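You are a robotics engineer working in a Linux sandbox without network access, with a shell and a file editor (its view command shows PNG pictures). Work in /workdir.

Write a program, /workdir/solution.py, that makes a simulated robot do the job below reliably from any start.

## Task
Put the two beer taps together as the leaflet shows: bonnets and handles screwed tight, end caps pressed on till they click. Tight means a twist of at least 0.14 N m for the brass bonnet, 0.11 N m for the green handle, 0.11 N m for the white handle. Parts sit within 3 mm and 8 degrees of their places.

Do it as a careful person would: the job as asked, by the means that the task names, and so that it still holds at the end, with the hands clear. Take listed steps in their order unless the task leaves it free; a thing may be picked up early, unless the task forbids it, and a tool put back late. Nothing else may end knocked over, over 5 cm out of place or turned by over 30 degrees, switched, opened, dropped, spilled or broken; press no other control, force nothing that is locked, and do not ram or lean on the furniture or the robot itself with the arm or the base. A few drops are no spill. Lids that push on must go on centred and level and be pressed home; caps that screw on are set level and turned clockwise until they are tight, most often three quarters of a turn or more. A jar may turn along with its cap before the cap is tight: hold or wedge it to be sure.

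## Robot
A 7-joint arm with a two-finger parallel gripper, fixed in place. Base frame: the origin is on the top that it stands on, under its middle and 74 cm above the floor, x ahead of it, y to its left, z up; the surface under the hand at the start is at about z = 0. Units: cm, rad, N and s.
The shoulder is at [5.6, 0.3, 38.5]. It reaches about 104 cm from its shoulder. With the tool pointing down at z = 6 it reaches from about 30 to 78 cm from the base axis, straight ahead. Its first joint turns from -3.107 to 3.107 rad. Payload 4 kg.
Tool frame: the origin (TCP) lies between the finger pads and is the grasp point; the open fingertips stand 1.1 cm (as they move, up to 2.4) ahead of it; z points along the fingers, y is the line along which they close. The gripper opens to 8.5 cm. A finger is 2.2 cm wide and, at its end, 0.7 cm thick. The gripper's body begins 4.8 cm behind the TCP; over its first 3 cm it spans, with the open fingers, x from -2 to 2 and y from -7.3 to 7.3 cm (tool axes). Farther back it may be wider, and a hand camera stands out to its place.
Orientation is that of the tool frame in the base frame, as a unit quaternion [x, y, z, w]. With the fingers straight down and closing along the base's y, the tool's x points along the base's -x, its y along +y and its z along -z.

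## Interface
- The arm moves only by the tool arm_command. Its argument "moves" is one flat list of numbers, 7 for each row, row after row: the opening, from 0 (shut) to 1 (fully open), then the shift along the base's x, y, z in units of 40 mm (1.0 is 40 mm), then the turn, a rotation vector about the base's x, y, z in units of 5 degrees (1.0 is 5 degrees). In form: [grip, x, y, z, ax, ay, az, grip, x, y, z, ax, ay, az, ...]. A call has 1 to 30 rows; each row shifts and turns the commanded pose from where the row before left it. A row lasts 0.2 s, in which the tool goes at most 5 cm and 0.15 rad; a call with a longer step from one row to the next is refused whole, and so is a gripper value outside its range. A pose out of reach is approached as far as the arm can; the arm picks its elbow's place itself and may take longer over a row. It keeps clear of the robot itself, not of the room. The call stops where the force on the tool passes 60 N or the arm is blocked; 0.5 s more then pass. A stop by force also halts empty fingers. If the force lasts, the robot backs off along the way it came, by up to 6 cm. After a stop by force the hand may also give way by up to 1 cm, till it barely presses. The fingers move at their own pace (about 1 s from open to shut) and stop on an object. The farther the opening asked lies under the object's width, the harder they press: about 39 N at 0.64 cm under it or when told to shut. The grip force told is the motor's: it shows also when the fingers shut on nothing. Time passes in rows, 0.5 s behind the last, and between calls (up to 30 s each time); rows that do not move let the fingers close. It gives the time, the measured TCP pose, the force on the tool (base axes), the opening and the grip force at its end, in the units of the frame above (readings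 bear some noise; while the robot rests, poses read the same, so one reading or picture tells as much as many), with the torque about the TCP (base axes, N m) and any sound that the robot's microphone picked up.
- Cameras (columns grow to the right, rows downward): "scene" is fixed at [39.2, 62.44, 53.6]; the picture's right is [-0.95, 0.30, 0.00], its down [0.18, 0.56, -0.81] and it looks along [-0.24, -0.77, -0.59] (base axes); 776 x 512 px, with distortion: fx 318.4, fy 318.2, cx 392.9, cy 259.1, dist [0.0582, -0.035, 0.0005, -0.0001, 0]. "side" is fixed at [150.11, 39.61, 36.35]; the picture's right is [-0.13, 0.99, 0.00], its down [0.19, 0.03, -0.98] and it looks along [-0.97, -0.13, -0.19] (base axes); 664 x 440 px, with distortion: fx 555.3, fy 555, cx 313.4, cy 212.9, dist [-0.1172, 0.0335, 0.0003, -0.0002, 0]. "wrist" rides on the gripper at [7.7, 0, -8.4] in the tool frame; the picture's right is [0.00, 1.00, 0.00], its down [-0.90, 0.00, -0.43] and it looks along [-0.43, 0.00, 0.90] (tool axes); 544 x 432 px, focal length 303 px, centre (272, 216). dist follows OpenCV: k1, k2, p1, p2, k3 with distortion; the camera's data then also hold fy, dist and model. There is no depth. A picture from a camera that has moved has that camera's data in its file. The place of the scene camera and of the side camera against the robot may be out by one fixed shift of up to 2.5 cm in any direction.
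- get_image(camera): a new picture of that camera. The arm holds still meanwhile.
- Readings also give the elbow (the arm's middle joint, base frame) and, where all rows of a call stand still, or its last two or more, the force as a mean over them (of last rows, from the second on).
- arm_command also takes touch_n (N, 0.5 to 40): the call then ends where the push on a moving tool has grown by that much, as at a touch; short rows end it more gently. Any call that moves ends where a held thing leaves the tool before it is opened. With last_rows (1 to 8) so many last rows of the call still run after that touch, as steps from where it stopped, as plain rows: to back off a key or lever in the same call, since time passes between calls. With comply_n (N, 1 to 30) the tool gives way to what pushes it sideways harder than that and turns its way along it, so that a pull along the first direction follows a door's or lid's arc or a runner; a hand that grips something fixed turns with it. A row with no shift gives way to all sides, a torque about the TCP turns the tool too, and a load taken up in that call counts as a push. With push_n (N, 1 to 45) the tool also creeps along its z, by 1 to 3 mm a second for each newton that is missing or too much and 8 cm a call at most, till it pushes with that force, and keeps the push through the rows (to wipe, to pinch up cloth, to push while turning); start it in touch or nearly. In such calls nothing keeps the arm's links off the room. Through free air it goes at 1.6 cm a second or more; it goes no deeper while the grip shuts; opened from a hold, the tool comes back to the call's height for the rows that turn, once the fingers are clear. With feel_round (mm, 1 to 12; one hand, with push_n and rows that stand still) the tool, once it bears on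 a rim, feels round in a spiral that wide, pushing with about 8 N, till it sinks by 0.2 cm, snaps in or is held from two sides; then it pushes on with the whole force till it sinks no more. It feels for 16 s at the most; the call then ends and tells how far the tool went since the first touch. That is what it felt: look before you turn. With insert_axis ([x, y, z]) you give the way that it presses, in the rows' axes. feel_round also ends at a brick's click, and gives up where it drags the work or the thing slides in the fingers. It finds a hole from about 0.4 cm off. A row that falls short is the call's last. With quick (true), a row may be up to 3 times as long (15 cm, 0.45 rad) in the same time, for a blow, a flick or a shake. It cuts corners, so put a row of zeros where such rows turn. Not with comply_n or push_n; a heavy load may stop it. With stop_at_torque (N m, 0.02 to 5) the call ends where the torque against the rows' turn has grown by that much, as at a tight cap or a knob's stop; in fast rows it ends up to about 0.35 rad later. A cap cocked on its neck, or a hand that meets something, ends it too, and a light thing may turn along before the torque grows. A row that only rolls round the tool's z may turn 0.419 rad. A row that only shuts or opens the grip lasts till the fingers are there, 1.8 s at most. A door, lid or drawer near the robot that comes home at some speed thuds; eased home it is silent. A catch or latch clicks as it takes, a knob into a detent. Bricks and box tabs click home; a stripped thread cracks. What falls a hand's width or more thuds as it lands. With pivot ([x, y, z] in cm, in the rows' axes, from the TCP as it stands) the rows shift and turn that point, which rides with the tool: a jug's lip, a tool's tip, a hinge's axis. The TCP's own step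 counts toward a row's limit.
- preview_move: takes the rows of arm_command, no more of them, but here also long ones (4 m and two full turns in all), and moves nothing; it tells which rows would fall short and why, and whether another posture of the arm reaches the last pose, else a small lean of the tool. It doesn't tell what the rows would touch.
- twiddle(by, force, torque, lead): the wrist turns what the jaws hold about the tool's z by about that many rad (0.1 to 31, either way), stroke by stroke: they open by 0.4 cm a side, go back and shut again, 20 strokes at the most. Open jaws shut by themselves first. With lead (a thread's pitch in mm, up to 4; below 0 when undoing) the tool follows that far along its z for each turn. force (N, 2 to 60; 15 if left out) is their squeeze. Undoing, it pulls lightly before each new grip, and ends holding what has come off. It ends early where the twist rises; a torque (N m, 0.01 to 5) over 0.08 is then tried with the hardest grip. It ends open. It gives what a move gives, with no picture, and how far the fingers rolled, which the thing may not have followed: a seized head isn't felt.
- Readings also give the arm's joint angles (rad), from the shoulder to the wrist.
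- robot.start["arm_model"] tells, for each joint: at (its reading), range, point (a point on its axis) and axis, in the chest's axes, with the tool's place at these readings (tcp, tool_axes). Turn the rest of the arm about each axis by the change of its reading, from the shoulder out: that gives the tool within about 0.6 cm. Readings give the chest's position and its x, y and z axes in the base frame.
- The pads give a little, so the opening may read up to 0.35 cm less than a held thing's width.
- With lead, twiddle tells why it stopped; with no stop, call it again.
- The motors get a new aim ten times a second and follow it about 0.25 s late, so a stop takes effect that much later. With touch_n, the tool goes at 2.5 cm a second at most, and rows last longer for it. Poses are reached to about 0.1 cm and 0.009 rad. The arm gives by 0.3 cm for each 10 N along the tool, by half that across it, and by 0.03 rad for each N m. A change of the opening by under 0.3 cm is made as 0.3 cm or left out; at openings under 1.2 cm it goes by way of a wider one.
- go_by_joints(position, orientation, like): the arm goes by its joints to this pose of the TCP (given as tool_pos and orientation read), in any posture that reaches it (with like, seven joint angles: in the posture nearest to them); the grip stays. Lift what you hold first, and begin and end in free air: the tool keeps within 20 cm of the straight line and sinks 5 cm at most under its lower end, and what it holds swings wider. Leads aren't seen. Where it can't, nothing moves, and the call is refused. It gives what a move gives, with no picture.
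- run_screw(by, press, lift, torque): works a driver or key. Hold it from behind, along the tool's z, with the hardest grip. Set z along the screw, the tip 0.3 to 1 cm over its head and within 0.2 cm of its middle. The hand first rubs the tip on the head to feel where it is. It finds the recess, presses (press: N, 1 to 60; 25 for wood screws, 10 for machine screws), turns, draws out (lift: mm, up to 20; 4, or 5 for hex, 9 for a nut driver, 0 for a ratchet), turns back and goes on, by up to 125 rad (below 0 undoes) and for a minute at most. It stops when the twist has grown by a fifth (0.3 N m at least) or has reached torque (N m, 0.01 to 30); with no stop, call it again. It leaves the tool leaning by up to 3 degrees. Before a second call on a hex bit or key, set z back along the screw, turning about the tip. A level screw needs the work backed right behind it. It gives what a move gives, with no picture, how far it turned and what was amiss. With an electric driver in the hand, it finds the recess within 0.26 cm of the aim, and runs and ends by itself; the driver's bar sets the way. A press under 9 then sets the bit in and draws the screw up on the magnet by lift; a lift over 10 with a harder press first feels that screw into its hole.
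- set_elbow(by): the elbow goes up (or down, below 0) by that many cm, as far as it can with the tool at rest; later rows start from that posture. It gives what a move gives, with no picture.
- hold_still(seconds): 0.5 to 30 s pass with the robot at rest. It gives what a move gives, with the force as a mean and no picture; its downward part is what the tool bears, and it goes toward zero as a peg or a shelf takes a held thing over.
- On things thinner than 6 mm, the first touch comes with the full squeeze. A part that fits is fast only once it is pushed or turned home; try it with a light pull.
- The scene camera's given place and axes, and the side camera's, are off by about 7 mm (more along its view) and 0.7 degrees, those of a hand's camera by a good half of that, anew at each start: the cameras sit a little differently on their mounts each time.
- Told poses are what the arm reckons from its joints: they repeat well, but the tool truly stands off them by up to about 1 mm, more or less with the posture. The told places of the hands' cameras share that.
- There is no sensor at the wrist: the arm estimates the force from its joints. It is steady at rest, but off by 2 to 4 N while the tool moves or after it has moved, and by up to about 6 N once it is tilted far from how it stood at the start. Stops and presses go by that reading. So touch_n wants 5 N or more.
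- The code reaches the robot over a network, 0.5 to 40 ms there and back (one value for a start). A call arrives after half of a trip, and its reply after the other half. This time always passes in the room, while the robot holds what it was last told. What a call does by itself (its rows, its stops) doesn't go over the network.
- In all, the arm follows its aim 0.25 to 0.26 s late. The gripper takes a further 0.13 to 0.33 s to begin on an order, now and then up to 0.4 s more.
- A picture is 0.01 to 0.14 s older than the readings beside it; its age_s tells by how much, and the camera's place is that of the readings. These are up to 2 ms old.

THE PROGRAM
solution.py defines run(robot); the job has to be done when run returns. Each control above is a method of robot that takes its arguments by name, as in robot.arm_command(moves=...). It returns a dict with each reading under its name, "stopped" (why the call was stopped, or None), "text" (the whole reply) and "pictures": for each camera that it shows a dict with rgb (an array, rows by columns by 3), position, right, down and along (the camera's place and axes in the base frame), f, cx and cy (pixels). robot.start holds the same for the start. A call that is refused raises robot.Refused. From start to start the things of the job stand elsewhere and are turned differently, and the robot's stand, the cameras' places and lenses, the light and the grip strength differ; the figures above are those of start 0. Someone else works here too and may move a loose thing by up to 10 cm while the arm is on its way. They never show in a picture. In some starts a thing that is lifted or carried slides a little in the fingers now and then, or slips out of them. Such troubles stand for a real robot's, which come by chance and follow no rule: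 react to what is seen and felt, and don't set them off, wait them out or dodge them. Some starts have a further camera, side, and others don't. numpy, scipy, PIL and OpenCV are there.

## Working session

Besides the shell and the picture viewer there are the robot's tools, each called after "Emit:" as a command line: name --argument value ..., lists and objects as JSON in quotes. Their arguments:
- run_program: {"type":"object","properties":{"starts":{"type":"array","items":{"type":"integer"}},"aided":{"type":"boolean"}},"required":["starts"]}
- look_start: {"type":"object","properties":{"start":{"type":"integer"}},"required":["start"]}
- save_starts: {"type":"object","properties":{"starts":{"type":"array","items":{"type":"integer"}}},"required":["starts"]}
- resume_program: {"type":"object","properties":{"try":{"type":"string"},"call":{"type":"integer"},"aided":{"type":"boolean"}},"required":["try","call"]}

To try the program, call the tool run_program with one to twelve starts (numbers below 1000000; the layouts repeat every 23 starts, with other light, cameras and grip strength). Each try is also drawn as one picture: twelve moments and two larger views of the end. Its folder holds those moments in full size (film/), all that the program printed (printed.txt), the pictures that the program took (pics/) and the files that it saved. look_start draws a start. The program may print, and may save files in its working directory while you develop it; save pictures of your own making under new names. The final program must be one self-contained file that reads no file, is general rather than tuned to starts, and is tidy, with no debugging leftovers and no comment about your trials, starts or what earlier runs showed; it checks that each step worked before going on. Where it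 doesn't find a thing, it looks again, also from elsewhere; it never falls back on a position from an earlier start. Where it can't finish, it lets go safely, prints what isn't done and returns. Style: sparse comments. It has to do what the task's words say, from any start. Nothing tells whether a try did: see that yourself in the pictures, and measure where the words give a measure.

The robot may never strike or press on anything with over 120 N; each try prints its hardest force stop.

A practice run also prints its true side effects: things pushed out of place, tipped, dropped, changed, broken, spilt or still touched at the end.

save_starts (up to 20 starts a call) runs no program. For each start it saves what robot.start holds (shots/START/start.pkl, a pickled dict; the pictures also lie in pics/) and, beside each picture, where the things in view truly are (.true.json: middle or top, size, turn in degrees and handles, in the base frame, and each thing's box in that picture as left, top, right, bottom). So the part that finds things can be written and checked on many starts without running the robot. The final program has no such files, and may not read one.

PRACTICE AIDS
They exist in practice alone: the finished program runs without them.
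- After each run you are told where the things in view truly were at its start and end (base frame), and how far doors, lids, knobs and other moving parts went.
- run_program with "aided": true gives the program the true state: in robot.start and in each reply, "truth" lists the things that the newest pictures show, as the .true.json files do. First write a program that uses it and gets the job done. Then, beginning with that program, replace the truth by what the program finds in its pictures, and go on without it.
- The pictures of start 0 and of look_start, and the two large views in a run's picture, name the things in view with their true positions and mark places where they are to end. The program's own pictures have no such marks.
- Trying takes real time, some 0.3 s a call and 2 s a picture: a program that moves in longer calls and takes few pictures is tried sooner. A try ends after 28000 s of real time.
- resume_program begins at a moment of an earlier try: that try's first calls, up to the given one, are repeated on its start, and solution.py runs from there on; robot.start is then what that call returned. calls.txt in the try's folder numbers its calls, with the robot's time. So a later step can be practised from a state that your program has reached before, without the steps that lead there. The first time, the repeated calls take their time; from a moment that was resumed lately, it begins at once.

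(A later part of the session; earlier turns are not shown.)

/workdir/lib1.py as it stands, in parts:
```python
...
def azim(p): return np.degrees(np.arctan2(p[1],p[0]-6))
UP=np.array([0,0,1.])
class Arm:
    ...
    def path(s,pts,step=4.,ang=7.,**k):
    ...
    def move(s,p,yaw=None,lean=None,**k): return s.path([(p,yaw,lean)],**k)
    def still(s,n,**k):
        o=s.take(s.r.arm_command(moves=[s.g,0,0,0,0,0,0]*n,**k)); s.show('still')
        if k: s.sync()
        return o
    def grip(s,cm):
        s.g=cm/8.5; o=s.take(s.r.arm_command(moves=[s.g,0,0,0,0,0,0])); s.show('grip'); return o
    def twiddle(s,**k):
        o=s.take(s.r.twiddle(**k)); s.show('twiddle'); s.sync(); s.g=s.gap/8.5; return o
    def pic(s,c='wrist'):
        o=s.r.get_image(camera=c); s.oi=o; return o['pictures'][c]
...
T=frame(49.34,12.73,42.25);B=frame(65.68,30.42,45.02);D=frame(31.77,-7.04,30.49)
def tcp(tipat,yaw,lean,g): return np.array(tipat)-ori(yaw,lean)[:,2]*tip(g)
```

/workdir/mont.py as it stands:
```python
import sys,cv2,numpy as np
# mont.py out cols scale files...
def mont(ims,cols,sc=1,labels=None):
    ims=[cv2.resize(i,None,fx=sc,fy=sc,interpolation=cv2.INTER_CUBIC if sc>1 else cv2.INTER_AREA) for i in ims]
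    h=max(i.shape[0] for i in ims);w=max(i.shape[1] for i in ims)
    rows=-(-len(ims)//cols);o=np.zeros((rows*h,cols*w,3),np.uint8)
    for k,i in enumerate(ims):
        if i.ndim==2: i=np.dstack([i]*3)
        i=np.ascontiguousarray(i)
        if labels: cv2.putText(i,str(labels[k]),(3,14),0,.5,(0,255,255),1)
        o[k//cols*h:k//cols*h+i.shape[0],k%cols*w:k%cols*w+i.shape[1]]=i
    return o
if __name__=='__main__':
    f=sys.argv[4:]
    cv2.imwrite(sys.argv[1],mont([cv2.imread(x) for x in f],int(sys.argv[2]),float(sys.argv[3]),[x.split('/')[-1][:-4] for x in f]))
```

View /workdir/start0/pics/000_scene.png

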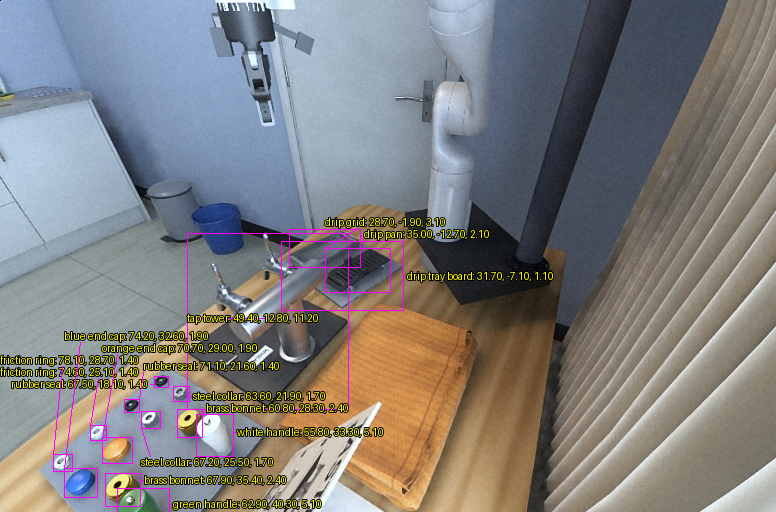

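```bash
cd /workdir && ls runs/010_start0 runs/010_start0/film && tail -5 runs/010_start0/calls.txt && tail -12 runs/010_start0/printed.txt; ls v
```

```text
runs/010_start0:
calls.txt
film
film.png
pics
printed.txt
solution.py

runs/010_start0/film:
00_47s.png
01_53s.png
02_60s.png
03_70s.png
04_77s.png
05_83s.png
06_89s.png
07_96s.png
08_102s.png
09_116s.png
10_123s.png
11_125s.png
83 120.4 s arm_command
84 122.9 s arm_command
85 122.9 s get_image
86 124.0 s arm_command
87 125.0 s arm_command
104 move p [45.78  8.88 27.26] e [0.01 0.09 0.07] 0.6 F [ 0.1 -0.7 -1.6] gap 3.03 0.1 q7 1.4 el 69
108 move p [77.64 28.58  5.64] e [ 0.01  0.09 -0.08] 0.5 F [-0.9 -2.7  2.6] gap 3.03 0.1 q7 0.3 el 40
110 move p [77.65 28.53  3.68] e [ 0.02  0.04 -0.04] 0.5 F [ 0.7 -0.4  1.2] gap 3.03 0.0 q7 0.3 el 39
111 grip p [77.64 28.53  3.67] e [ 0.01  0.04 -0.05] 0.5 F [ 0.8 -0.3  1.3] gap 1.8 38.9 q7 0.3 el 39
113 move p [77.63 28.51  5.74] e [-0.    0.02  0.02] 0.5 F [ 1.3  0.8 -0.8] gap 1.8 38.8 q7 0.3 el 40
116 move p [53.03 15.47 25.59] e [-0.01  0.06 -0.03] 0.4 F [-0.4 -0.6  1.9] gap 1.8 39.1 q7 1.4 el 65
118 move p [53.11 15.48 24.6 ] e [0.07 0.07 0.68] 0.5 F [-3.8  0.3 14.1] gap 1.8 38.1 q7 1.4 el 65
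120 move p [53.14 15.51 21.75] e [0.1  0.1  0.08] 0.5 F [-2.1 -0.1 16.3] gap 1.8 39.1 q7 1.4 el 63
123 move p [53.12 15.48 20.77] e [0.08 0.07 0.6 ] 0.5 F [-1.5 -0.5  3.8] gap 1.8 38.8 q7 1.5 el 63 stopped in row 8: TOUCH
bottom at 18.051934790901537
124 grip p [53.01 15.41 20.65] e [-0.11 -0.07 -0.12] 0.0 F [ 0.7 -0.8  0.9] gap 2.97 0.1 q7 1.5 el 63
125 move p [52.98 15.46 26.72] e [-0.14 -0.02 -0.05] 0.2 F [ 1.1 -0.4 -0.4] gap 2.97 0.1 q7 1.4 el 66
a.png
b.png
scene0.png
scene1.png
side0.png
side1.png
wrist0.png
wrist1.png
```

```bash
cd /workdir && cat > m.py <<'E'
def run(robot):
    a=Arm(robot); a.g=4.4/8.5
    P=B(-5,2,0); yaw=135
    a.path([(a.cp+UP*2,None,None),(P+UP*28,yaw,0),(P+UP*12,yaw,0)]); a.pic()
    a.move(tcp(P+UP*1.9,yaw,0,3.0),step=2); a.grip(2.2)
    off=a.cp[2]-1.0
    a.move(a.cp+UP*5,step=2); a.pic()
    S=T(-5,-.5,0); yaw=T.yaw+180
    a.path([(P+UP*(24+off),None,None),(S+UP*(24+off),yaw,0),(S+UP*(22.8+off),yaw,0)]); a.pic()
    a.move(S+UP*(16+off),step=.4,touch_n=8)
    print('bottom',a.p[2]-off); a.pic(); a.pic('side')
    o=a.twiddle(by=12,force=20,torque=.2,lead=1.5); print(o['text'])
    print('bottom',a.p[2]-off); a.pic(); a.pic('side')
E
cat lib1.py m.py > solution.py
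```

```text
(no output)
```

Emit:
resume_program --try "010_start0" --call 87

```text
start 0: the program ran to its end; ended at 192 s after 14 calls; force stops 0; side effects: none; picture: runs/013_start0/film.png
truly, at the start (base frame, cm): tap tower middle [49.4, 12.8, 11.2], turned 42.0 degrees; drip pan middle [35.0, -12.7, 2.1], turned 30.0 degrees; drip grid middle [28.7, -1.9, 3.1], turned 30.0 degrees; rubber seal middle [67.5, 18.1, 1.4], turned 45.0 degrees; friction ring middle [74.6, 25.1, 1.4], turned 45.0 degrees; steel collar middle [63.6, 21.9, 1.7], turned 45.0 degrees; rubber seal middle [71.1, 21.6, 1.4], turned 45.0 degrees; friction ring middle [78.1, 28.7, 1.4], turned 45.0 degrees; steel collar middle [67.2, 25.5, 1.7], turned 45.0 degrees; brass bonnet middle [60.8, 28.3, 2.4], turned 45.0 degrees; green handle middle [62.9, 40.3, 5.1], turned 45.0 degrees; orange end cap middle [70.7, 29.0, 1.9], turned 45.0 degrees; brass bonnet middle [67.9, 35.4, 2.4], turned 45.0 degrees; white handle middle [55.8, 33.3, 5.1], turned 45.0 degrees; blue end cap middle [74.2, 32.6, 1.9], turned 45.0 degrees; drip tray board middle [31.7, -7.1, 1.1], turned 30.0 degrees
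truly, at the end (base frame, cm): tap tower middle [49.4, 12.8, 11.2], turned 42.0 degrees; drip pan middle [53.3, 8.4, 2.3], turned 42.0 degrees; drip grid middle [53.4, 8.4, 3.8], turned 42.0 degrees; steel collar middle [63.6, 21.9, 1.7], turned 45.0 degrees; rubber seal middle [53.4, 15.7, 18.1], turned 72.0 degrees; friction ring middle [53.4, 15.7, 18.9], turned 70.0 degrees; steel collar middle [67.2, 25.5, 1.7], turned 45.0 degrees; brass bonnet middle [46.0, 9.0, 18.5], turned 164.0 degrees; green handle middle [62.9, 40.3, 5.1], turned 45.0 degrees; orange end cap middle [70.7, 29.0, 1.9], turned 45.0 degrees; brass bonnet middle [67.9, 35.4, 2.4], turned 45.0 degrees; white handle middle [55.8, 33.3, 5.1], turned 45.0 degrees; blue end cap middle [74.2, 32.6, 1.9], turned 45.0 degrees; drip tray board middle [31.7, -7.1, 1.1], turned 30.0 degrees; orange t-shirt middle [27.9, 31.3, 1.3], its own corners (two of the hem, then the upper outer ends) [[16.6, 32.6, 2.5], [26.8, 42.9, 2.4], [23.3, 29.7, 1.0], [30.0, 34.8, 0.5]], the middle of its top edge [34.3, 25.0, 0.6], 22% lying open; tap parts board middle [65.7, 30.4, 1.1], turned 45.0 degrees
129 move p [60.78 28.32 12.02] e [0.05 0.02 0.02] 0.2 F [-0.9 -1.1  0.8] gap 4.35 0.0 q7 -0.6 el 46
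130 move p [60.8  28.25  4.3 ] e [ 0.07 -0.05  0.07] 0.2 F [-1.1  0.3  0.2] gap 4.35 0.1 q7 -0.6 el 42
132 grip p [60.79 28.27  4.32] e [ 0.06 -0.03  0.09] 0.2 F [-1.   0.4  0.2] gap 3.0 38.1 q7 -0.6 el 42
133 move p [60.77 28.29  9.31] e [ 0.04 -0.01  0.08] 0.2 F [-0.7  0.1 -2.1] gap 3.0 37.7 q7 -0.6 el 45
138 move p [45.93  9.02 26.06] e [-0.05  0.02  0.03] 0.5 F [-0.8  0.   1.8] gap 3.0 38.4 q7 1.4 el 67
141 move p [46.01  9.04 20.75] e [0.03 0.04 1.52] 0.5 F [0.6 1.1 1.5] gap 3.0 38.4 q7 1.4 el 64 stopped in row 16: TOUCH
bottom 17.521419576191015
192 twiddle p [46.02  9.04 20.52] e [ 0.04  0.04 -0.23] 148.5 F [-0.9 -1.3  0.3] gap 4.47 0.0 q7 -1.0 el 58 fingers rolled: 12.008 strokes: 5
clock: 192.0
tool_pos: [46.02, 9.04, 20.52]
orientation: [-0.6, 0.8, 0.008, 0.001]
contact_force: [-0.9, -1.3, 0.3]
mean force: [-0.97, -1.33, 0.32]
moment: [0.28, -0.21, -0.09]
finger_gap: 4.47
grasp_force: 0.0
joint angles: [-2.162, -1.08, -1.611, 1.888, -1.114, 1.405, -0.997]
elbow: [25.89, 31.72, 57.71]
chest position: [-0.0, -0.02, 38.47]
chest axes: [[1.0, 0.0, 0.0], [0.0, 1.0, 0.0], [0.0, 0.0, 1.0]]
fingers rolled: 12.008
strokes: 5
bottom 17.291419576191014
```

```bash
cd /workdir && ls runs/013_start0/pics/*.png && python mont.py v/a.png 3 1 runs/013_start0/pics/*wrist.png
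```

```text
runs/013_start0/pics/113_wrist.png
runs/013_start0/pics/118_wrist.png
runs/013_start0/pics/121_wrist.png
runs/013_start0/pics/123_wrist.png
runs/013_start0/pics/124_side.png
runs/013_start0/pics/127_wrist.png
runs/013_start0/pics/128_side.png
```

View /workdir/v/a.png

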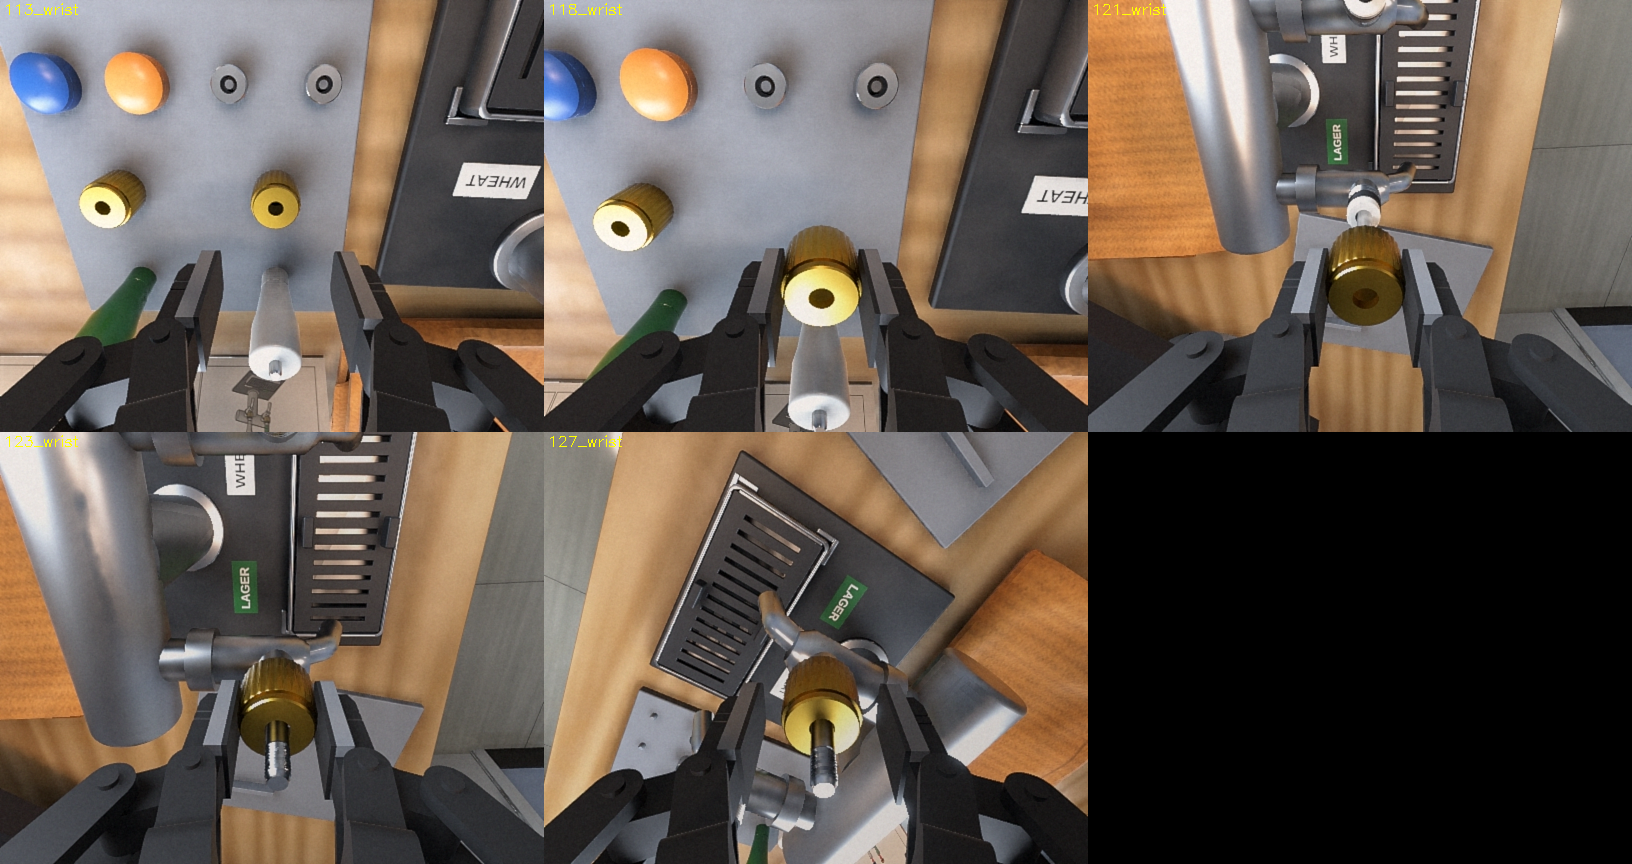

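```bash
cd /workdir && tail -3 runs/013_start0/calls.txt && cat > m.py <<'E'
def run(robot):
    a=Arm(robot)
    for i in range(4):
        o=a.twiddle(by=6.28,force=20,torque=.2,lead=2); print(o['text'].split('chest axes')[1][50:], o['moment'])
        o=robot.get_image(camera='wrist'); print([(t.get('middle'),t.get('turn_deg',t.get('turn'))) for t in o['truth'] if 'bonnet' in t['name']] )
        if a.o['stopped'] or a.o['fingers rolled']<6: break
    print(a.o.keys(), o['truth'][0])
E
cat lib1.py m.py > solution.py; cat shots/0/pics/000_wrist.true.json | head -c 600
```

```text
99 192.0 s twiddle
100 192.0 s get_image
101 192.1 s get_image
{"time_s": 0.0, "things": [{"name": "tap tower", "centre": [49.4, 12.8, 11.2], "size": [22.0, 22.0, 22.4], "yaw": 42.0, "tilt": 0, "foot_top_z": [0.0, 22.4], "box": [280, 65, 531, 282]}, {"name": "drip pan", "centre": [35.0, -12.7, 2.1], "size": [17.8, 8.5, 2.2], "yaw": 30.0, "tilt": 0, "foot_top_z": [1.0, 3.2], "box": [137, 0, 266, 146]}, {"name": "drip grid", "centre": [28.7, -1.9, 3.1], "size": [16.9, 7.6, 1.8], "yaw": 30.0, "tilt": 0, "foot_top_z": [2.2, 4.0], "box": [245, 0, 345, 96]}, {"name": "rubber seal", "centre": [67.5, 18.1, 1.4], "size": [1.8, 1.7, 0.8], "yaw": 45.0, "tilt": 0, "f
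```

```bash
cd /workdir && cat > m.py <<'E'
def run(robot):
    a=Arm(robot)
    for i in range(4):
        o=a.twiddle(by=6.28,force=20,torque=.2,lead=2); print(o['text'].split('chest axes')[1][50:], o['moment'])
        o=robot.get_image(camera='wrist'); print([(t['centre'],t['yaw'],t['tilt']) for t in o['truth'] if 'bonnet' in t['name']] )
        if a.o['stopped'] or a.o['fingers rolled']<6: break
    print(a.o.keys())
E
cat lib1.py m.py > solution.py
```

```text
(no output)
```

Emit:
resume_program --try "013_start0" --call 99 --aided true

```text
start 0: the program ran to its end; ended at 238 s after 4 calls; force stops 0; side effects: none; picture: runs/014_start0/film.png
truly, at the start (base frame, cm): tap tower middle [49.4, 12.8, 11.2], turned 42.0 degrees; drip pan middle [35.0, -12.7, 2.1], turned 30.0 degrees; drip grid middle [28.7, -1.9, 3.1], turned 30.0 degrees; rubber seal middle [67.5, 18.1, 1.4], turned 45.0 degrees; friction ring middle [74.6, 25.1, 1.4], turned 45.0 degrees; steel collar middle [63.6, 21.9, 1.7], turned 45.0 degrees; rubber seal middle [71.1, 21.6, 1.4], turned 45.0 degrees; friction ring middle [78.1, 28.7, 1.4], turned 45.0 degrees; steel collar middle [67.2, 25.5, 1.7], turned 45.0 degrees; brass bonnet middle [60.8, 28.3, 2.4], turned 45.0 degrees; green handle middle [62.9, 40.3, 5.1], turned 45.0 degrees; orange end cap middle [70.7, 29.0, 1.9], turned 45.0 degrees; brass bonnet middle [67.9, 35.4, 2.4], turned 45.0 degrees; white handle middle [55.8, 33.3, 5.1], turned 45.0 degrees; blue end cap middle [74.2, 32.6, 1.9], turned 45.0 degrees; drip tray board middle [31.7, -7.1, 1.1], turned 30.0 degrees
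truly, at the end (base frame, cm): tap tower middle [49.4, 12.8, 11.2], turned 42.0 degrees; drip pan middle [53.3, 8.4, 2.3], turned 42.0 degrees; drip grid middle [53.4, 8.4, 3.8], turned 42.0 degrees; rubber seal middle [46.1, 9.0, 18.1], turned 72.0 degrees; friction ring middle [46.0, 9.1, 18.9], turned 72.0 degrees; steel collar middle [63.6, 21.9, 1.7], turned 45.0 degrees; rubber seal middle [53.4, 15.7, 18.1], turned 72.0 degrees; friction ring middle [53.4, 15.7, 18.9], turned 70.0 degrees; steel collar middle [67.2, 25.5, 1.7], turned 45.0 degrees; brass bonnet middle [46.0, 9.0, 18.4], turned 147.0 degrees; green handle middle [62.9, 40.3, 5.1], turned 45.0 degrees; orange end cap middle [70.7, 29.0, 1.9], turned 45.0 degrees; brass bonnet middle [67.9, 35.4, 2.4], turned 45.0 degrees; white handle middle [55.8, 33.3, 5.1], turned 45.0 degrees; blue end cap middle [74.2, 32.6, 1.9], turned 45.0 degrees; drip tray board middle [31.7, -7.1, 1.1], turned 30.0 degrees
225 twiddle p [46.    9.01 20.47] e [-0.03 -0.05 -0.11] 0.7 F [-0.7 -0.1  0. ] gap 4.47 0.0 q7 -1.0 el 58 fingers rolled: 6.283 strokes: 4
0]]
fingers rolled: 6.283
strokes: 4 [0.03, -0.1, -0.06]
[([46.0, 9.0, 18.4], -180.0, 0), ([67.9, 35.4, 2.4], 45.0, 0)]
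238 twiddle p [46.01  9.04 20.45] e [ 0.01  0.03 -0.02] 33.0 F [-0.5 -1.1 -0.6] gap 4.41 0.1 q7 -1.5 el 55 fingers rolled: 0.384 strokes: 2 stopped: the twist at the wrist rose to the torque asked for
0]]
fingers rolled: 0.384
strokes: 2
stopped: the twist at the wrist rose to the torque asked for [0.12, -0.1, -0.1]
[([46.0, 9.0, 18.4], 147.0, 0), ([67.9, 35.4, 2.4], 45.0, 0)]
dict_keys(['stopped', 'text', 'clock', 'tool_pos', 'orientation', 'contact_force', 'mean force', 'moment', 'finger_gap', 'grasp_force', 'joint angles', 'elbow', 'chest position', 'chest axes', 'fingers rolled', 'strokes', 'truth', 'pictures'])
```

```bash
cd /workdir && cat > m.py <<'E'
def run(robot):
    a=Arm(robot); a.show=lambda t:0
    for tq in (.05,.1,.14,.2,.3,.45,.7,1.):
        o=a.twiddle(by=3,force=20,torque=tq,lead=1.25); print(tq,o['text'].split('chest axes')[1][54:].replace('\n',' | '), o['moment'])
        o=robot.get_image(camera='wrist'); print([(t['centre'],t['yaw'],t['tilt']) for t in o['truth'] if 'bonnet' in t['name']][:1] )
E
cat lib1.py m.py > solution.py; cat runs/014_start0/calls.txt | tail -5
```

```text
99 191.1 s twiddle
100 224.8 s twiddle
101 224.8 s get_image
102 238.1 s twiddle
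103 238.1 s get_image
```

Emit:
resume_program --try "014_start0" --call 100 --aided true

```text
start 0: the program ran to its end; ended at 349 s after 16 calls; force stops 0; side effects: none; picture: runs/015_start0/film.png
truly, at the start (base frame, cm): tap tower middle [49.4, 12.8, 11.2], turned 42.0 degrees; drip pan middle [35.0, -12.7, 2.1], turned 30.0 degrees; drip grid middle [28.7, -1.9, 3.1], turned 30.0 degrees; rubber seal middle [67.5, 18.1, 1.4], turned 45.0 degrees; friction ring middle [74.6, 25.1, 1.4], turned 45.0 degrees; steel collar middle [63.6, 21.9, 1.7], turned 45.0 degrees; rubber seal middle [71.1, 21.6, 1.4], turned 45.0 degrees; friction ring middle [78.1, 28.7, 1.4], turned 45.0 degrees; steel collar middle [67.2, 25.5, 1.7], turned 45.0 degrees; brass bonnet middle [60.8, 28.3, 2.4], turned 45.0 degrees; green handle middle [62.9, 40.3, 5.1], turned 45.0 degrees; orange end cap middle [70.7, 29.0, 1.9], turned 45.0 degrees; brass bonnet middle [67.9, 35.4, 2.4], turned 45.0 degrees; white handle middle [55.8, 33.3, 5.1], turned 45.0 degrees; blue end cap middle [74.2, 32.6, 1.9], turned 45.0 degrees; drip tray board middle [31.7, -7.1, 1.1], turned 30.0 degrees
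truly, at the end (base frame, cm): tap tower middle [49.4, 12.8, 11.2], turned 42.0 degrees; drip pan middle [53.3, 8.4, 2.3], turned 42.0 degrees; drip grid middle [53.4, 8.4, 3.8], turned 42.0 degrees; steel collar middle [63.6, 21.9, 1.7], turned 45.0 degrees; rubber seal middle [53.4, 15.7, 18.1], turned 72.0 degrees; friction ring middle [53.4, 15.7, 18.9], turned 70.0 degrees; steel collar middle [67.2, 25.5, 1.7], turned 45.0 degrees; brass bonnet middle [46.0, 9.0, 18.4], turned 139.0 degrees; green handle middle [62.9, 40.3, 5.1], turned 45.0 degrees; orange end cap middle [70.7, 29.0, 1.9], turned 45.0 degrees; brass bonnet middle [67.9, 35.4, 2.4], turned 45.0 degrees; white handle middle [55.8, 33.3, 5.1], turned 45.0 degrees; blue end cap middle [74.2, 32.6, 1.9], turned 45.0 degrees; drip tray board middle [31.7, -7.1, 1.1], turned 30.0 degrees; orange t-shirt middle [27.9, 31.3, 1.3], its own corners (two of the hem, then the upper outer ends) [[16.6, 32.6, 2.5], [26.8, 42.9, 2.4], [23.3, 29.7, 1.0], [30.0, 34.8, 0.5]], the middle of its top edge [34.3, 25.0, 0.6], 22% lying open; tap parts board middle [65.7, 30.4, 1.1], turned 45.0 degrees
0.05 fingers rolled: 0.157 | strokes: 2 | stopped: the twist at the wrist rose to the torque asked for [-0.03, 0.1, -0.03]
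[([46.0, 9.0, 18.4], 171.0, 0)]
0.1 fingers rolled: 0.209 | strokes: 2 | stopped: the twist at the wrist rose to the torque asked for [0.0, -0.07, 0.01]
[([46.0, 9.0, 18.4], 158.0, 0)]
0.14 fingers rolled: 0.035 | strokes: 2 | stopped: the twist at the wrist rose to the torque asked for [0.07, -0.34, -0.02]
[([46.0, 9.0, 18.4], 152.0, 0)]
0.2 fingers rolled: 0.035 | strokes: 2 | stopped: the twist at the wrist rose to the torque asked for [-0.07, -0.04, -0.16]
[([46.0, 9.0, 18.4], 146.0, 0)]
0.3 fingers rolled: 0.017 | strokes: 2 | stopped: the twist at the wrist rose to the torque asked for [0.02, -0.13, -0.12]
[([46.0, 9.0, 18.4], 140.0, 0)]
0.45 fingers rolled: 0.017 | strokes: 2 | stopped: the twist at the wrist rose to the torque asked for [-0.28, -0.29, -0.11]
[([46.0, 9.0, 18.4], 140.0, 0)]
0.7 fingers rolled: 3.002 | strokes: 2 [0.13, 0.05, 0.0]
[([46.0, 9.0, 18.4], 140.0, 0)]
1.0 fingers rolled: 3.002 | strokes: 3 [0.04, -0.07, -0.2]
[([46.0, 9.0, 18.4], 139.0, 0)]
```

```bash
cd /workdir && cat > m.py <<'E'
def run(robot):
    a=Arm(robot); S=T(-5,-.5,0); yt=T.yaw+180
    def tr(n):
        o=robot.get_image(camera='wrist'); print('   ',[(t['centre'],t['yaw'],t['tilt'],t['foot_top_z']) for t in o['truth'] if n in t['name']])
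    a.move(a.cp+UP*8); a.g=3.2/8.5
    P=B(-7.5,-4.5,0); yaw=azim(P)+180
    a.path([(S+UP*29,yt,0),(P+UP*29,yaw,0),(P+UP*8,yaw,0)])
    a.move(tcp(P+UP*1.3,yaw,0,1.9),step=2); a.grip(1.2); off=a.cp[2]-1.0
    a.move(a.cp+UP*5,step=2); a.pic()
    a.path([(P+UP*(24+off),None,None),(S+UP*(24+off),yt,0),(S+UP*(22.8+off),yt,0)]); a.pic()
    a.move(S+UP*(19+off),step=.3,touch_n=8); print('bottom',a.p[2]-off); tr('collar')
    a.grip(3.2); a.move(a.cp+UP*6); tr('collar')
    a.g=4.4/8.5
    P=B(5,9,0); yaw=azim(P)+150
    a.path([(P+UP*29,yaw,0),(P+UP*15,yaw,0)]); a.pic()
    a.move(tcp(P+UP*6.4,yaw,0,2.8),step=2); a.grip(2.0); off=a.cp[2]-1.0
    a.move(a.cp+UP*5,step=2); a.pic()
    a.path([(P+UP*(24+off),None,None),(S+UP*(24+off),yt,0),(S+UP*(22.8+off),yt,0)]); a.pic(); a.pic('side')
    a.move(S+UP*(20+off),step=.3,touch_n=8); print('bottom',a.p[2]-off); tr('green')
    for i in range(6):
        o=a.twiddle(by=6.28,force=20,torque=.11,lead=1.5); tr('green')
        if o['stopped']: break
    a.pic('side')
E
cat lib1.py m.py > solution.py
```

```text
(no output)
```

Emit:
resume_program --try "014_start0" --call 102 --aided true

```text
start 0: the program ran to its end; ended at 390 s after 34 calls; force stops 0; side effects: none; picture: runs/016_start0/film.png
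truly, at the start (base frame, cm): tap tower middle [49.4, 12.8, 11.2], turned 42.0 degrees; drip pan middle [35.0, -12.7, 2.1], turned 30.0 degrees; drip grid middle [28.7, -1.9, 3.1], turned 30.0 degrees; rubber seal middle [67.5, 18.1, 1.4], turned 45.0 degrees; friction ring middle [74.6, 25.1, 1.4], turned 45.0 degrees; steel collar middle [63.6, 21.9, 1.7], turned 45.0 degrees; rubber seal middle [71.1, 21.6, 1.4], turned 45.0 degrees; friction ring middle [78.1, 28.7, 1.4], turned 45.0 degrees; steel collar middle [67.2, 25.5, 1.7], turned 45.0 degrees; brass bonnet middle [60.8, 28.3, 2.4], turned 45.0 degrees; green handle middle [62.9, 40.3, 5.1], turned 45.0 degrees; orange end cap middle [70.7, 29.0, 1.9], turned 45.0 degrees; brass bonnet middle [67.9, 35.4, 2.4], turned 45.0 degrees; white handle middle [55.8, 33.3, 5.1], turned 45.0 degrees; blue end cap middle [74.2, 32.6, 1.9], turned 45.0 degrees; drip tray board middle [31.7, -7.1, 1.1], turned 30.0 degrees
truly, at the end (base frame, cm): tap tower middle [49.4, 12.8, 11.2], turned 42.0 degrees; drip pan middle [53.3, 8.4, 2.3], turned 42.0 degrees; drip grid middle [53.4, 8.4, 3.8], turned 42.0 degrees; steel collar middle [46.0, 9.0, 20.5], turned 71.0 degrees; rubber seal middle [53.4, 15.7, 18.1], turned 72.0 degrees; friction ring middle [53.4, 15.7, 18.9], turned 70.0 degrees; steel collar middle [67.2, 25.5, 1.7], turned 45.0 degrees; brass bonnet middle [46.0, 9.0, 18.4], turned 147.0 degrees; green handle middle [46.0, 9.0, 25.3], turned -153.0 degrees; orange end cap middle [70.7, 29.0, 1.9], turned 45.0 degrees; brass bonnet middle [67.9, 35.4, 2.4], turned 45.0 degrees; white handle middle [55.8, 33.3, 5.1], turned 45.0 degrees; blue end cap middle [74.2, 32.6, 1.9], turned 45.0 degrees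; drip tray board middle [31.7, -7.1, 1.1], turned 30.0 degrees; orange t-shirt middle [27.9, 31.3, 1.3], its own corners (two of the hem, then the upper outer ends) [[16.6, 32.6, 2.5], [26.8, 42.9, 2.4], [23.3, 29.7, 1.0], [30.0, 34.8, 0.5]], the middle of its top edge [34.3, 25.0, 0.6], 22% lying open; tap parts board middle [65.7, 30.4, 1.1], turned 45.0 degrees
[-0.4 -0.9 -0.6] gap 3.21 0.1 q7 0.5 el 52
249 move p [63.56 22.    3.64] e [-0.    0.07 -0.05] 0.3 F [-0.8 -0.8  2.5] gap 3.15 0.1 q7 0.6 el 50
251 grip p [63.56 21.99  3.63] e [-0.    0.06 -0.06] 0.3 F [-1.  -0.7  2.6] gap 1.89 38.7 q7 0.6 el 50
252 move p [63.64 22.02  8.71] e [0.08 0.09 0.02] 0.3 F [ 0.2 -0.5 -1.9] gap 1.89 38.4 q7 0.5 el 53
255 move p [45.99  8.97 25.54] e [ 0.01 -0.03  0.05] 0.2 F [-1.2  0.8  1.7] gap 1.89 38.9 q7 1.1 el 73
257 move p [46.01  9.09 23.72] e [0.03 0.09 2.03] 0.2 F [-0.6  0.1  1.2] gap 1.89 38.7 q7 1.2 el 72 stopped in row 9: TOUCH
bottom 21.030834855125597
    [([46.1, 9.1, 21.8], 71.0, 0, [21.1, 22.5]), ([67.2, 25.5, 1.7], 45.0, 0, [1.0, 2.4])]
258 grip p [46.01  9.09 23.72] e [0.03 0.09 0.  ] 0.2 F [-0.3  0.2  0.7] gap 3.24 0.1 q7 1.2 el 72
259 move p [45.99  9.05 29.77] e [0.01 0.05 0.05] 0.3 F [-0.2 -0.1 -2. ] gap 3.24 0.0 q7 1.1 el 74
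    [([46.0, 9.0, 20.5], 71.0, 0, [19.8, 21.2]), ([67.2, 25.5, 1.7], 45.0, 0, [1.0, 2.4])]
263 move p [62.9  40.36 15.1 ] e [0.05 0.04 0.1 ] 0.2 F [-0.3 -0.4  1.2] gap 4.44 0.0 q7 -0.2 el 49
264 move p [62.86 40.38  8.83] e [0.01 0.06 0.09] 0.1 F [-0.6 -0.6  0.3] gap 4.44 0.0 q7 -0.2 el 46
266 grip p [62.84 40.37  8.81] e [-0.01  0.05  0.07] 0.1 F [-0.2 -0.6  0.2] gap 2.88 38.2 q7 -0.2 el 46
267 move p [62.82 40.3  13.82] e [-0.03 -0.02  0.08] 0.1 F [-0.2  0.6 -0.6] gap 2.88 37.8 q7 -0.2 el 49
272 move p [45.98  8.98 30.57] e [ 0.   -0.02  0.03] 0.3 F [-0.9 -1.1 -1.5] gap 2.88 38.1 q7 0.9 el 76
273 move p [46.    9.05 30.18] e [0.02 0.05 2.44] 0.4 F [-1.   0.3  1.1] gap 2.88 38.2 q7 0.9 el 76 stopped in row 4: TOUCH
bottom 22.43637825968196
    [([46.1, 9.1, 26.5], 82.0, 1, [22.4, 30.6])]
296 twiddle p [45.96  9.01 30.06] e [-0.02  0.01 -0.12] 179.8 F [ 0.6  0.1 -0.3] gap 4.2 0.0 q7 -1.6 el 61 fingers rolled: 6.283 strokes: 3
    [([46.0, 9.0, 25.6], 85.0, 0, [21.5, 29.7])]
329 twiddle p [46.05  9.1  29.98] e [ 0.09  0.09 -0.08] 0.3 F [-1.5  0.2  0.3] gap 4.2 0.1 q7 -1.6 el 61 fingers rolled: 6.283 strokes: 3
    [([46.0, 9.0, 25.5], 84.0, 0, [21.4, 29.6])]
362 twiddle p [45.96  9.04 29.85] e [-0.09 -0.06 -0.13] 0.5 F [0.2 0.1 0.2] gap 4.2 0.1 q7 -1.6 el 61 fingers rolled: 6.283 strokes: 3
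    [([46.0, 9.0, 25.4], 84.0, 0, [21.3, 29.5])]
390 twiddle p [45.95  9.05 29.85] e [-0.01  0.01  0.  ] 3.7 F [-0.1 -0.6  0.8] gap 4.2 0.0 q7 -1.5 el 62 fingers rolled: 3.718 strokes: 3 stopped: the twist at the wrist rose to the torque asked for
    [([46.0, 9.0, 25.3], -153.0, 0, [21.2, 29.4])]
```

```bash
cd /workdir && cat > m.py <<'E'
def run(robot):
    a=Arm(robot); S=T(-5,-.5,0); yt=T.yaw+180
    def tr(n):
        o=robot.get_image(camera='wrist'); print('   ',[(t['centre'],t['yaw'],t['tilt'],t['foot_top_z']) for t in o['truth'] if n in t['name']])
    for tq in (.14,.2,.3):
        o=a.twiddle(by=2,force=20,torque=tq,lead=1.25); tr('green')
    a.move(a.cp+UP*6); a.g=4.4/8.5
    P=B(2.5,-4.5,0); yaw=azim(P)+180
    a.path([(P+UP*36,yaw,0),(P+UP*8,yaw,0)]); a.pic()
    a.move(tcp(P+UP*1.2,yaw,0,3.0),step=2); a.grip(2.2); off=a.cp[2]-1.0
    a.move(a.cp+UP*5,step=2); a.pic()
    a.path([(P+UP*(31+off),None,None),(S+UP*(31+off),yt,0),(S+UP*(29.8+off),yt,0)]); a.pic(); a.pic('side')
    a.move(S+UP*(27+off),step=.3,touch_n=8); print('bottom',a.p[2]-off); tr('orange e')
    o=a.still(5,push_n=30,feel_round=3); print(o['text'].split('chest axes')[1][54:]); print('bottom',a.p[2]-off); tr('orange e')
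    a.grip(4.4); a.move(a.cp+UP*4); tr('orange e'); a.pic('side')
E
cat lib1.py m.py > solution.py; tail -4 runs/016_start0/calls.txt
```

```text
133 361.5 s get_image
134 390.3 s twiddle
135 390.3 s get_image
136 390.3 s get_image
```

Emit:
resume_program --try "016_start0" --call 134 --aided true

```text
start 0: the program ran to its end; ended at 447 s after 24 calls; force stops 0; side effects: none; picture: runs/017_start0/film.png
truly, at the start (base frame, cm): tap tower middle [49.4, 12.8, 11.2], turned 42.0 degrees; drip pan middle [35.0, -12.7, 2.1], turned 30.0 degrees; drip grid middle [28.7, -1.9, 3.1], turned 30.0 degrees; rubber seal middle [67.5, 18.1, 1.4], turned 45.0 degrees; friction ring middle [74.6, 25.1, 1.4], turned 45.0 degrees; steel collar middle [63.6, 21.9, 1.7], turned 45.0 degrees; rubber seal middle [71.1, 21.6, 1.4], turned 45.0 degrees; friction ring middle [78.1, 28.7, 1.4], turned 45.0 degrees; steel collar middle [67.2, 25.5, 1.7], turned 45.0 degrees; brass bonnet middle [60.8, 28.3, 2.4], turned 45.0 degrees; green handle middle [62.9, 40.3, 5.1], turned 45.0 degrees; orange end cap middle [70.7, 29.0, 1.9], turned 45.0 degrees; brass bonnet middle [67.9, 35.4, 2.4], turned 45.0 degrees; white handle middle [55.8, 33.3, 5.1], turned 45.0 degrees; blue end cap middle [74.2, 32.6, 1.9], turned 45.0 degrees; drip tray board middle [31.7, -7.1, 1.1], turned 30.0 degrees
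truly, at the end (base frame, cm): tap tower middle [49.4, 12.8, 11.2], turned 42.0 degrees; drip pan middle [53.3, 8.4, 2.3], turned 42.0 degrees; drip grid middle [53.4, 8.4, 3.8], turned 42.0 degrees; steel collar middle [46.0, 9.0, 20.5], turned 70.0 degrees; rubber seal middle [53.4, 15.7, 18.1], turned 73.0 degrees; friction ring middle [53.4, 15.7, 18.9], turned 70.0 degrees; steel collar middle [67.2, 25.5, 1.7], turned 45.0 degrees; brass bonnet middle [46.0, 9.0, 18.4], turned 147.0 degrees; green handle middle [46.0, 9.0, 25.3], turned 83.0 degrees; orange end cap middle [70.7, 29.0, 1.9], turned 45.0 degrees; brass bonnet middle [67.9, 35.4, 2.4], turned 45.0 degrees; white handle middle [55.8, 33.3, 5.1], turned 45.0 degrees; blue end cap middle [74.2, 32.6, 1.9], turned 45.0 degrees; tap parts board middle [65.7, 30.4, 1.1], turned 45.0 degrees; tap leaflet middle [54.1, 58.3, 13.3], turned 45.0 degrees
394 twiddle p [46.02  9.07 29.14] e [ 0.01  0.   -0.01] 3.2 F [-0.1 -0.2  0.9] gap 4.2 0.0 q7 -0.6 el 66 fingers rolled: 0.017 strokes: 2 stopped: the twist at the wrist rose to the torque asked for
    [([46.0, 9.0, 25.3], 87.0, 0, [21.2, 29.4])]
407 twiddle p [46.02  9.05 29.14] e [ 0.   -0.02  0.  ] 8.9 F [0.6 1.  0.1] gap 4.2 0.1 q7 -0.7 el 66 fingers rolled: 0.035 strokes: 2 stopped: the twist at the wrist rose to the torque asked for
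    [([46.0, 9.0, 25.3], 83.0, 0, [21.2, 29.4])]
419 twiddle p [46.01  9.03 29.15] e [-0.01 -0.02  0.01] 5.8 F [ 0.3 -0.9 -0.4] gap 4.2 0.0 q7 -0.8 el 65 fingers rolled: 0.035 strokes: 2 stopped: the twist at the wrist rose to the torque asked for
    [([46.0, 9.0, 25.3], 83.0, 0, [21.2, 29.4])]
420 move p [45.98  9.07 35.21] e [-0.03  0.04  0.06] 0.2 F [ 1.3  0.2 -1.3] gap 4.2 0.1 q7 -0.8 el 67
424 move p [68.24 27.15 35.79] e [-2.39 -1.86 27.79] 10.4 F [-0.9 -0.1  1.1] gap 4.53 0.0 q7 -0.1 el 55 out of reach, approached as far as the arm can: row 15 (row 15: joint 4 at its end (1 is at the shoulder); short by 1.1 cm and 0.052 rad)
425 move p [68.24 27.12 31.37] e [-2.39 -1.89 27.84] 10.5 F [0.3 0.  1.3] gap 4.53 0.1 q7 0.1 el 56
426 grip p [68.24 27.11 31.37] e [-2.39 -1.9  27.84] 10.5 F [ 0.4 -0.2  1.3] gap 2.19 0.1 q7 0.1 el 56
428 move p [68.18 27.08 36.28] e [-2.45 -1.93 27.75] 10.5 F [ 0.6 -0.1  0.7] gap 2.19 0.1 q7 -0.1 el 55
429 move p [68.12 27.08 36.49] e [22.14 18.08  4.16] 28.6 F [1.3 0.1 0.1] gap 2.19 0.0 q7 -0.1 el 55 out of reach, approached as far as the arm can: row 1 (row 1: joint 4 at its end (1 is at the shoulder); short by 3.5 cm and 0.0 rad)
431 move p [68.13 27.11 33.7 ] e [22.15 18.11  4.17] 28.5 F [ 0.1 -0.1  2.8] gap 2.19 0.1 q7 0.0 el 56
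bottom 31.17141957619102
    [([70.7, 29.0, 1.9], 45.0, 0, [1.0, 2.9])]
444 still p [68.16 27.07 25.74] e [22.18 18.07 -3.79] 28.5 F [0.6 1.1 0.8] gap 2.19 0.1 q7 0.1 el 55

bottom 23.211419576191012
    [([70.7, 29.0, 1.9], 45.0, 0, [1.0, 2.9])]
445 grip p [68.16 27.07 25.74] e [0. 0. 0.] 0.0 F [0.7 1.1 0.9] gap 4.41 0.0 q7 0.1 el 55
446 move p [68.13 27.07 29.65] e [-0.03  0.   -0.09] 0.2 F [1.3 0.1 0.2] gap 4.41 0.0 q7 0.1 el 56
    [([70.7, 29.0, 1.9], 45.0, 0, [1.0, 2.9])]
```

```bash
cd /workdir && cat > m.py <<'E'
def run(robot):
    a=Arm(robot); S=T(-5,-.5,0); yt=T.yaw+180
    def tr(n):
        o=robot.get_image(camera='wrist'); print('   ',[(t['centre'],t['yaw'],t['tilt'],t['foot_top_z']) for t in o['truth'] if n in t['name']])
    a.move(a.cp+UP*6); a.g=4.4/8.5
    P=B(2.5,-4.5,0); yaw=azim(P)+180; M=B(-6,-4.5,0)
    a.path([(T(5,-.5,33),yaw,0),(M+UP*24,yaw,0),(P+UP*8,yaw,0)]); a.pic()
    a.move(tcp(P+UP*1.2,yaw,0,3.0),step=2); a.grip(2.2); off=a.cp[2]-1.0
    a.move(a.cp+UP*5,step=2); a.pic()
    a.path([(M+UP*25,None,None),(T(5,-.5,31+off),yt,0),(S+UP*(31+off),yt,0),(S+UP*(29.8+off),yt,0)]); a.pic(); a.pic('side')
    a.move(S+UP*(27+off),step=.3,touch_n=8); print('bottom',a.p[2]-off); tr('orange e')
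    o=a.still(5,push_n=30,feel_round=3); print(o['text'].split('chest axes')[1][54:]); print('bottom',a.p[2]-off); tr('orange e')
    a.grip(4.4); a.move(a.cp+UP*4); tr('orange e'); a.pic('side')
E
cat lib1.py m.py > solution.py; grep -n twiddle runs/017_start0/calls.txt | tail -2
```

```text
137:137 406.8 s twiddle
139:139 419.0 s twiddle
```

Emit:
resume_program --try "017_start0" --call 139 --aided true

```text
start 0: the program ran to its end; ended at 443 s after 18 calls; force stops 0; side effects: none; picture: runs/018_start0/film.png
truly, at the start (base frame, cm): tap tower middle [49.4, 12.8, 11.2], turned 42.0 degrees; drip pan middle [35.0, -12.7, 2.1], turned 30.0 degrees; drip grid middle [28.7, -1.9, 3.1], turned 30.0 degrees; rubber seal middle [67.5, 18.1, 1.4], turned 45.0 degrees; friction ring middle [74.6, 25.1, 1.4], turned 45.0 degrees; steel collar middle [63.6, 21.9, 1.7], turned 45.0 degrees; rubber seal middle [71.1, 21.6, 1.4], turned 45.0 degrees; friction ring middle [78.1, 28.7, 1.4], turned 45.0 degrees; steel collar middle [67.2, 25.5, 1.7], turned 45.0 degrees; brass bonnet middle [60.8, 28.3, 2.4], turned 45.0 degrees; green handle middle [62.9, 40.3, 5.1], turned 45.0 degrees; orange end cap middle [70.7, 29.0, 1.9], turned 45.0 degrees; brass bonnet middle [67.9, 35.4, 2.4], turned 45.0 degrees; white handle middle [55.8, 33.3, 5.1], turned 45.0 degrees; blue end cap middle [74.2, 32.6, 1.9], turned 45.0 degrees; drip tray board middle [31.7, -7.1, 1.1], turned 30.0 degrees
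truly, at the end (base frame, cm): tap tower middle [49.4, 12.8, 11.2], turned 42.0 degrees; drip pan middle [53.3, 8.4, 2.3], turned 42.0 degrees; drip grid middle [53.4, 8.4, 3.8], turned 42.0 degrees; steel collar middle [46.0, 9.0, 20.5], turned 70.0 degrees; rubber seal middle [53.4, 15.7, 18.1], turned 73.0 degrees; friction ring middle [53.4, 15.7, 18.9], turned 70.0 degrees; steel collar middle [67.1, 25.5, 1.7], turned 45.0 degrees; brass bonnet middle [46.0, 9.0, 18.4], turned 147.0 degrees; green handle middle [46.0, 9.0, 25.3], turned 83.0 degrees; orange end cap middle [46.0, 9.0, 29.6], turned 63.0 degrees; brass bonnet middle [67.8, 35.4, 2.4], turned 45.0 degrees; white handle middle [55.8, 33.3, 5.1], turned 45.0 degrees; blue end cap middle [74.2, 32.6, 1.9], turned 45.0 degrees; drip tray board middle [31.7, -7.1, 1.1], turned 30.0 degrees; orange t-shirt middle [27.9, 31.3, 1.3], its own corners (two of the hem, then the upper outer ends) [[16.6, 32.6, 2.5], [26.8, 42.9, 2.4], [23.3, 29.7, 1.0], [30.0, 34.8, 0.5]], the middle of its top edge [34.3, 25.0, 0.6], 22% lying open
420 move p [45.96  9.05 35.27] e [-0.05  0.02  0.12] 0.1 F [ 0.8  0.2 -0.8] gap 4.2 0.0 q7 -0.8 el 67
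426 move p [70.58 29.02  8.07] e [-0.05  0.01  0.07] 0.3 F [-0.2  0.3  1. ] gap 4.53 0.1 q7 0.3 el 45
427 move p [70.61 29.04  3.69] e [-0.02  0.03  0.16] 0.2 F [ 0.7 -0.7  1.1] gap 4.53 0.0 q7 0.3 el 42
428 grip p [70.59 29.03  3.62] e [-0.04  0.02  0.09] 0.2 F [ 1.  -0.5  0.5] gap 3.0 38.1 q7 0.3 el 42
430 move p [70.58 28.95  8.56] e [-0.05 -0.06  0.03] 0.3 F [-0.1  0.1  0. ] gap 3.0 38.0 q7 0.3 el 45
433 move p [45.96  8.95 32.42] e [-0.02 -0.05  0.09] 0.2 F [ 0.3 -0.6  1.1] gap 3.0 37.5 q7 1.1 el 75
434 move p [45.93  9.03 31.41] e [-0.05  0.03  1.88] 0.2 F [-0.9  0.2  3.8] gap 3.0 38.1 q7 1.1 el 75 stopped in row 5: TOUCH
bottom 28.881419576191014
    [([46.0, 9.1, 29.8], 63.0, 0, [28.8, 30.7])]
441 still p [45.89  8.94 31.25] e [-0.09 -0.06 -0.16] 2.0 F [-0.1 -0.1  2.9] gap 3.0 37.8 q7 1.1 el 75 the tool went since the first touch: [-0.09, -0.07, -0.13] heard: snap stopped in row 5: it sank and bears again, or is held from two sides; the commanded pose is now the measured one
heard: snap
stopped in row 5: it sank and bears again, or is held from two sides; the commanded pose is now the measured one
bottom 28.721419576191018
    [([46.0, 9.0, 29.6], 63.0, 0, [28.7, 30.6])]
442 grip p [45.88  8.94 31.24] e [-0.01  0.   -0.01] 0.0 F [-0.2 -0.2  2.1] gap 4.41 0.1 q7 1.1 el 75
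443 move p [45.91  8.91 35.31] e [ 0.02 -0.03  0.06] 0.3 F [ 0.1 -1.1 -0.6] gap 4.41 0.1 q7 1.0 el 76
    [([46.0, 9.0, 29.6], 63.0, 0, [28.7, 30.6])]
```

```bash
cd /workdir && python mont.py v/a.png 4 .8 runs/016_start0/pics/*wrist.png runs/018_start0/pics/*wrist.png; ls runs/016_start0/pics/*wrist.png | wc -l
```

```text
12
```

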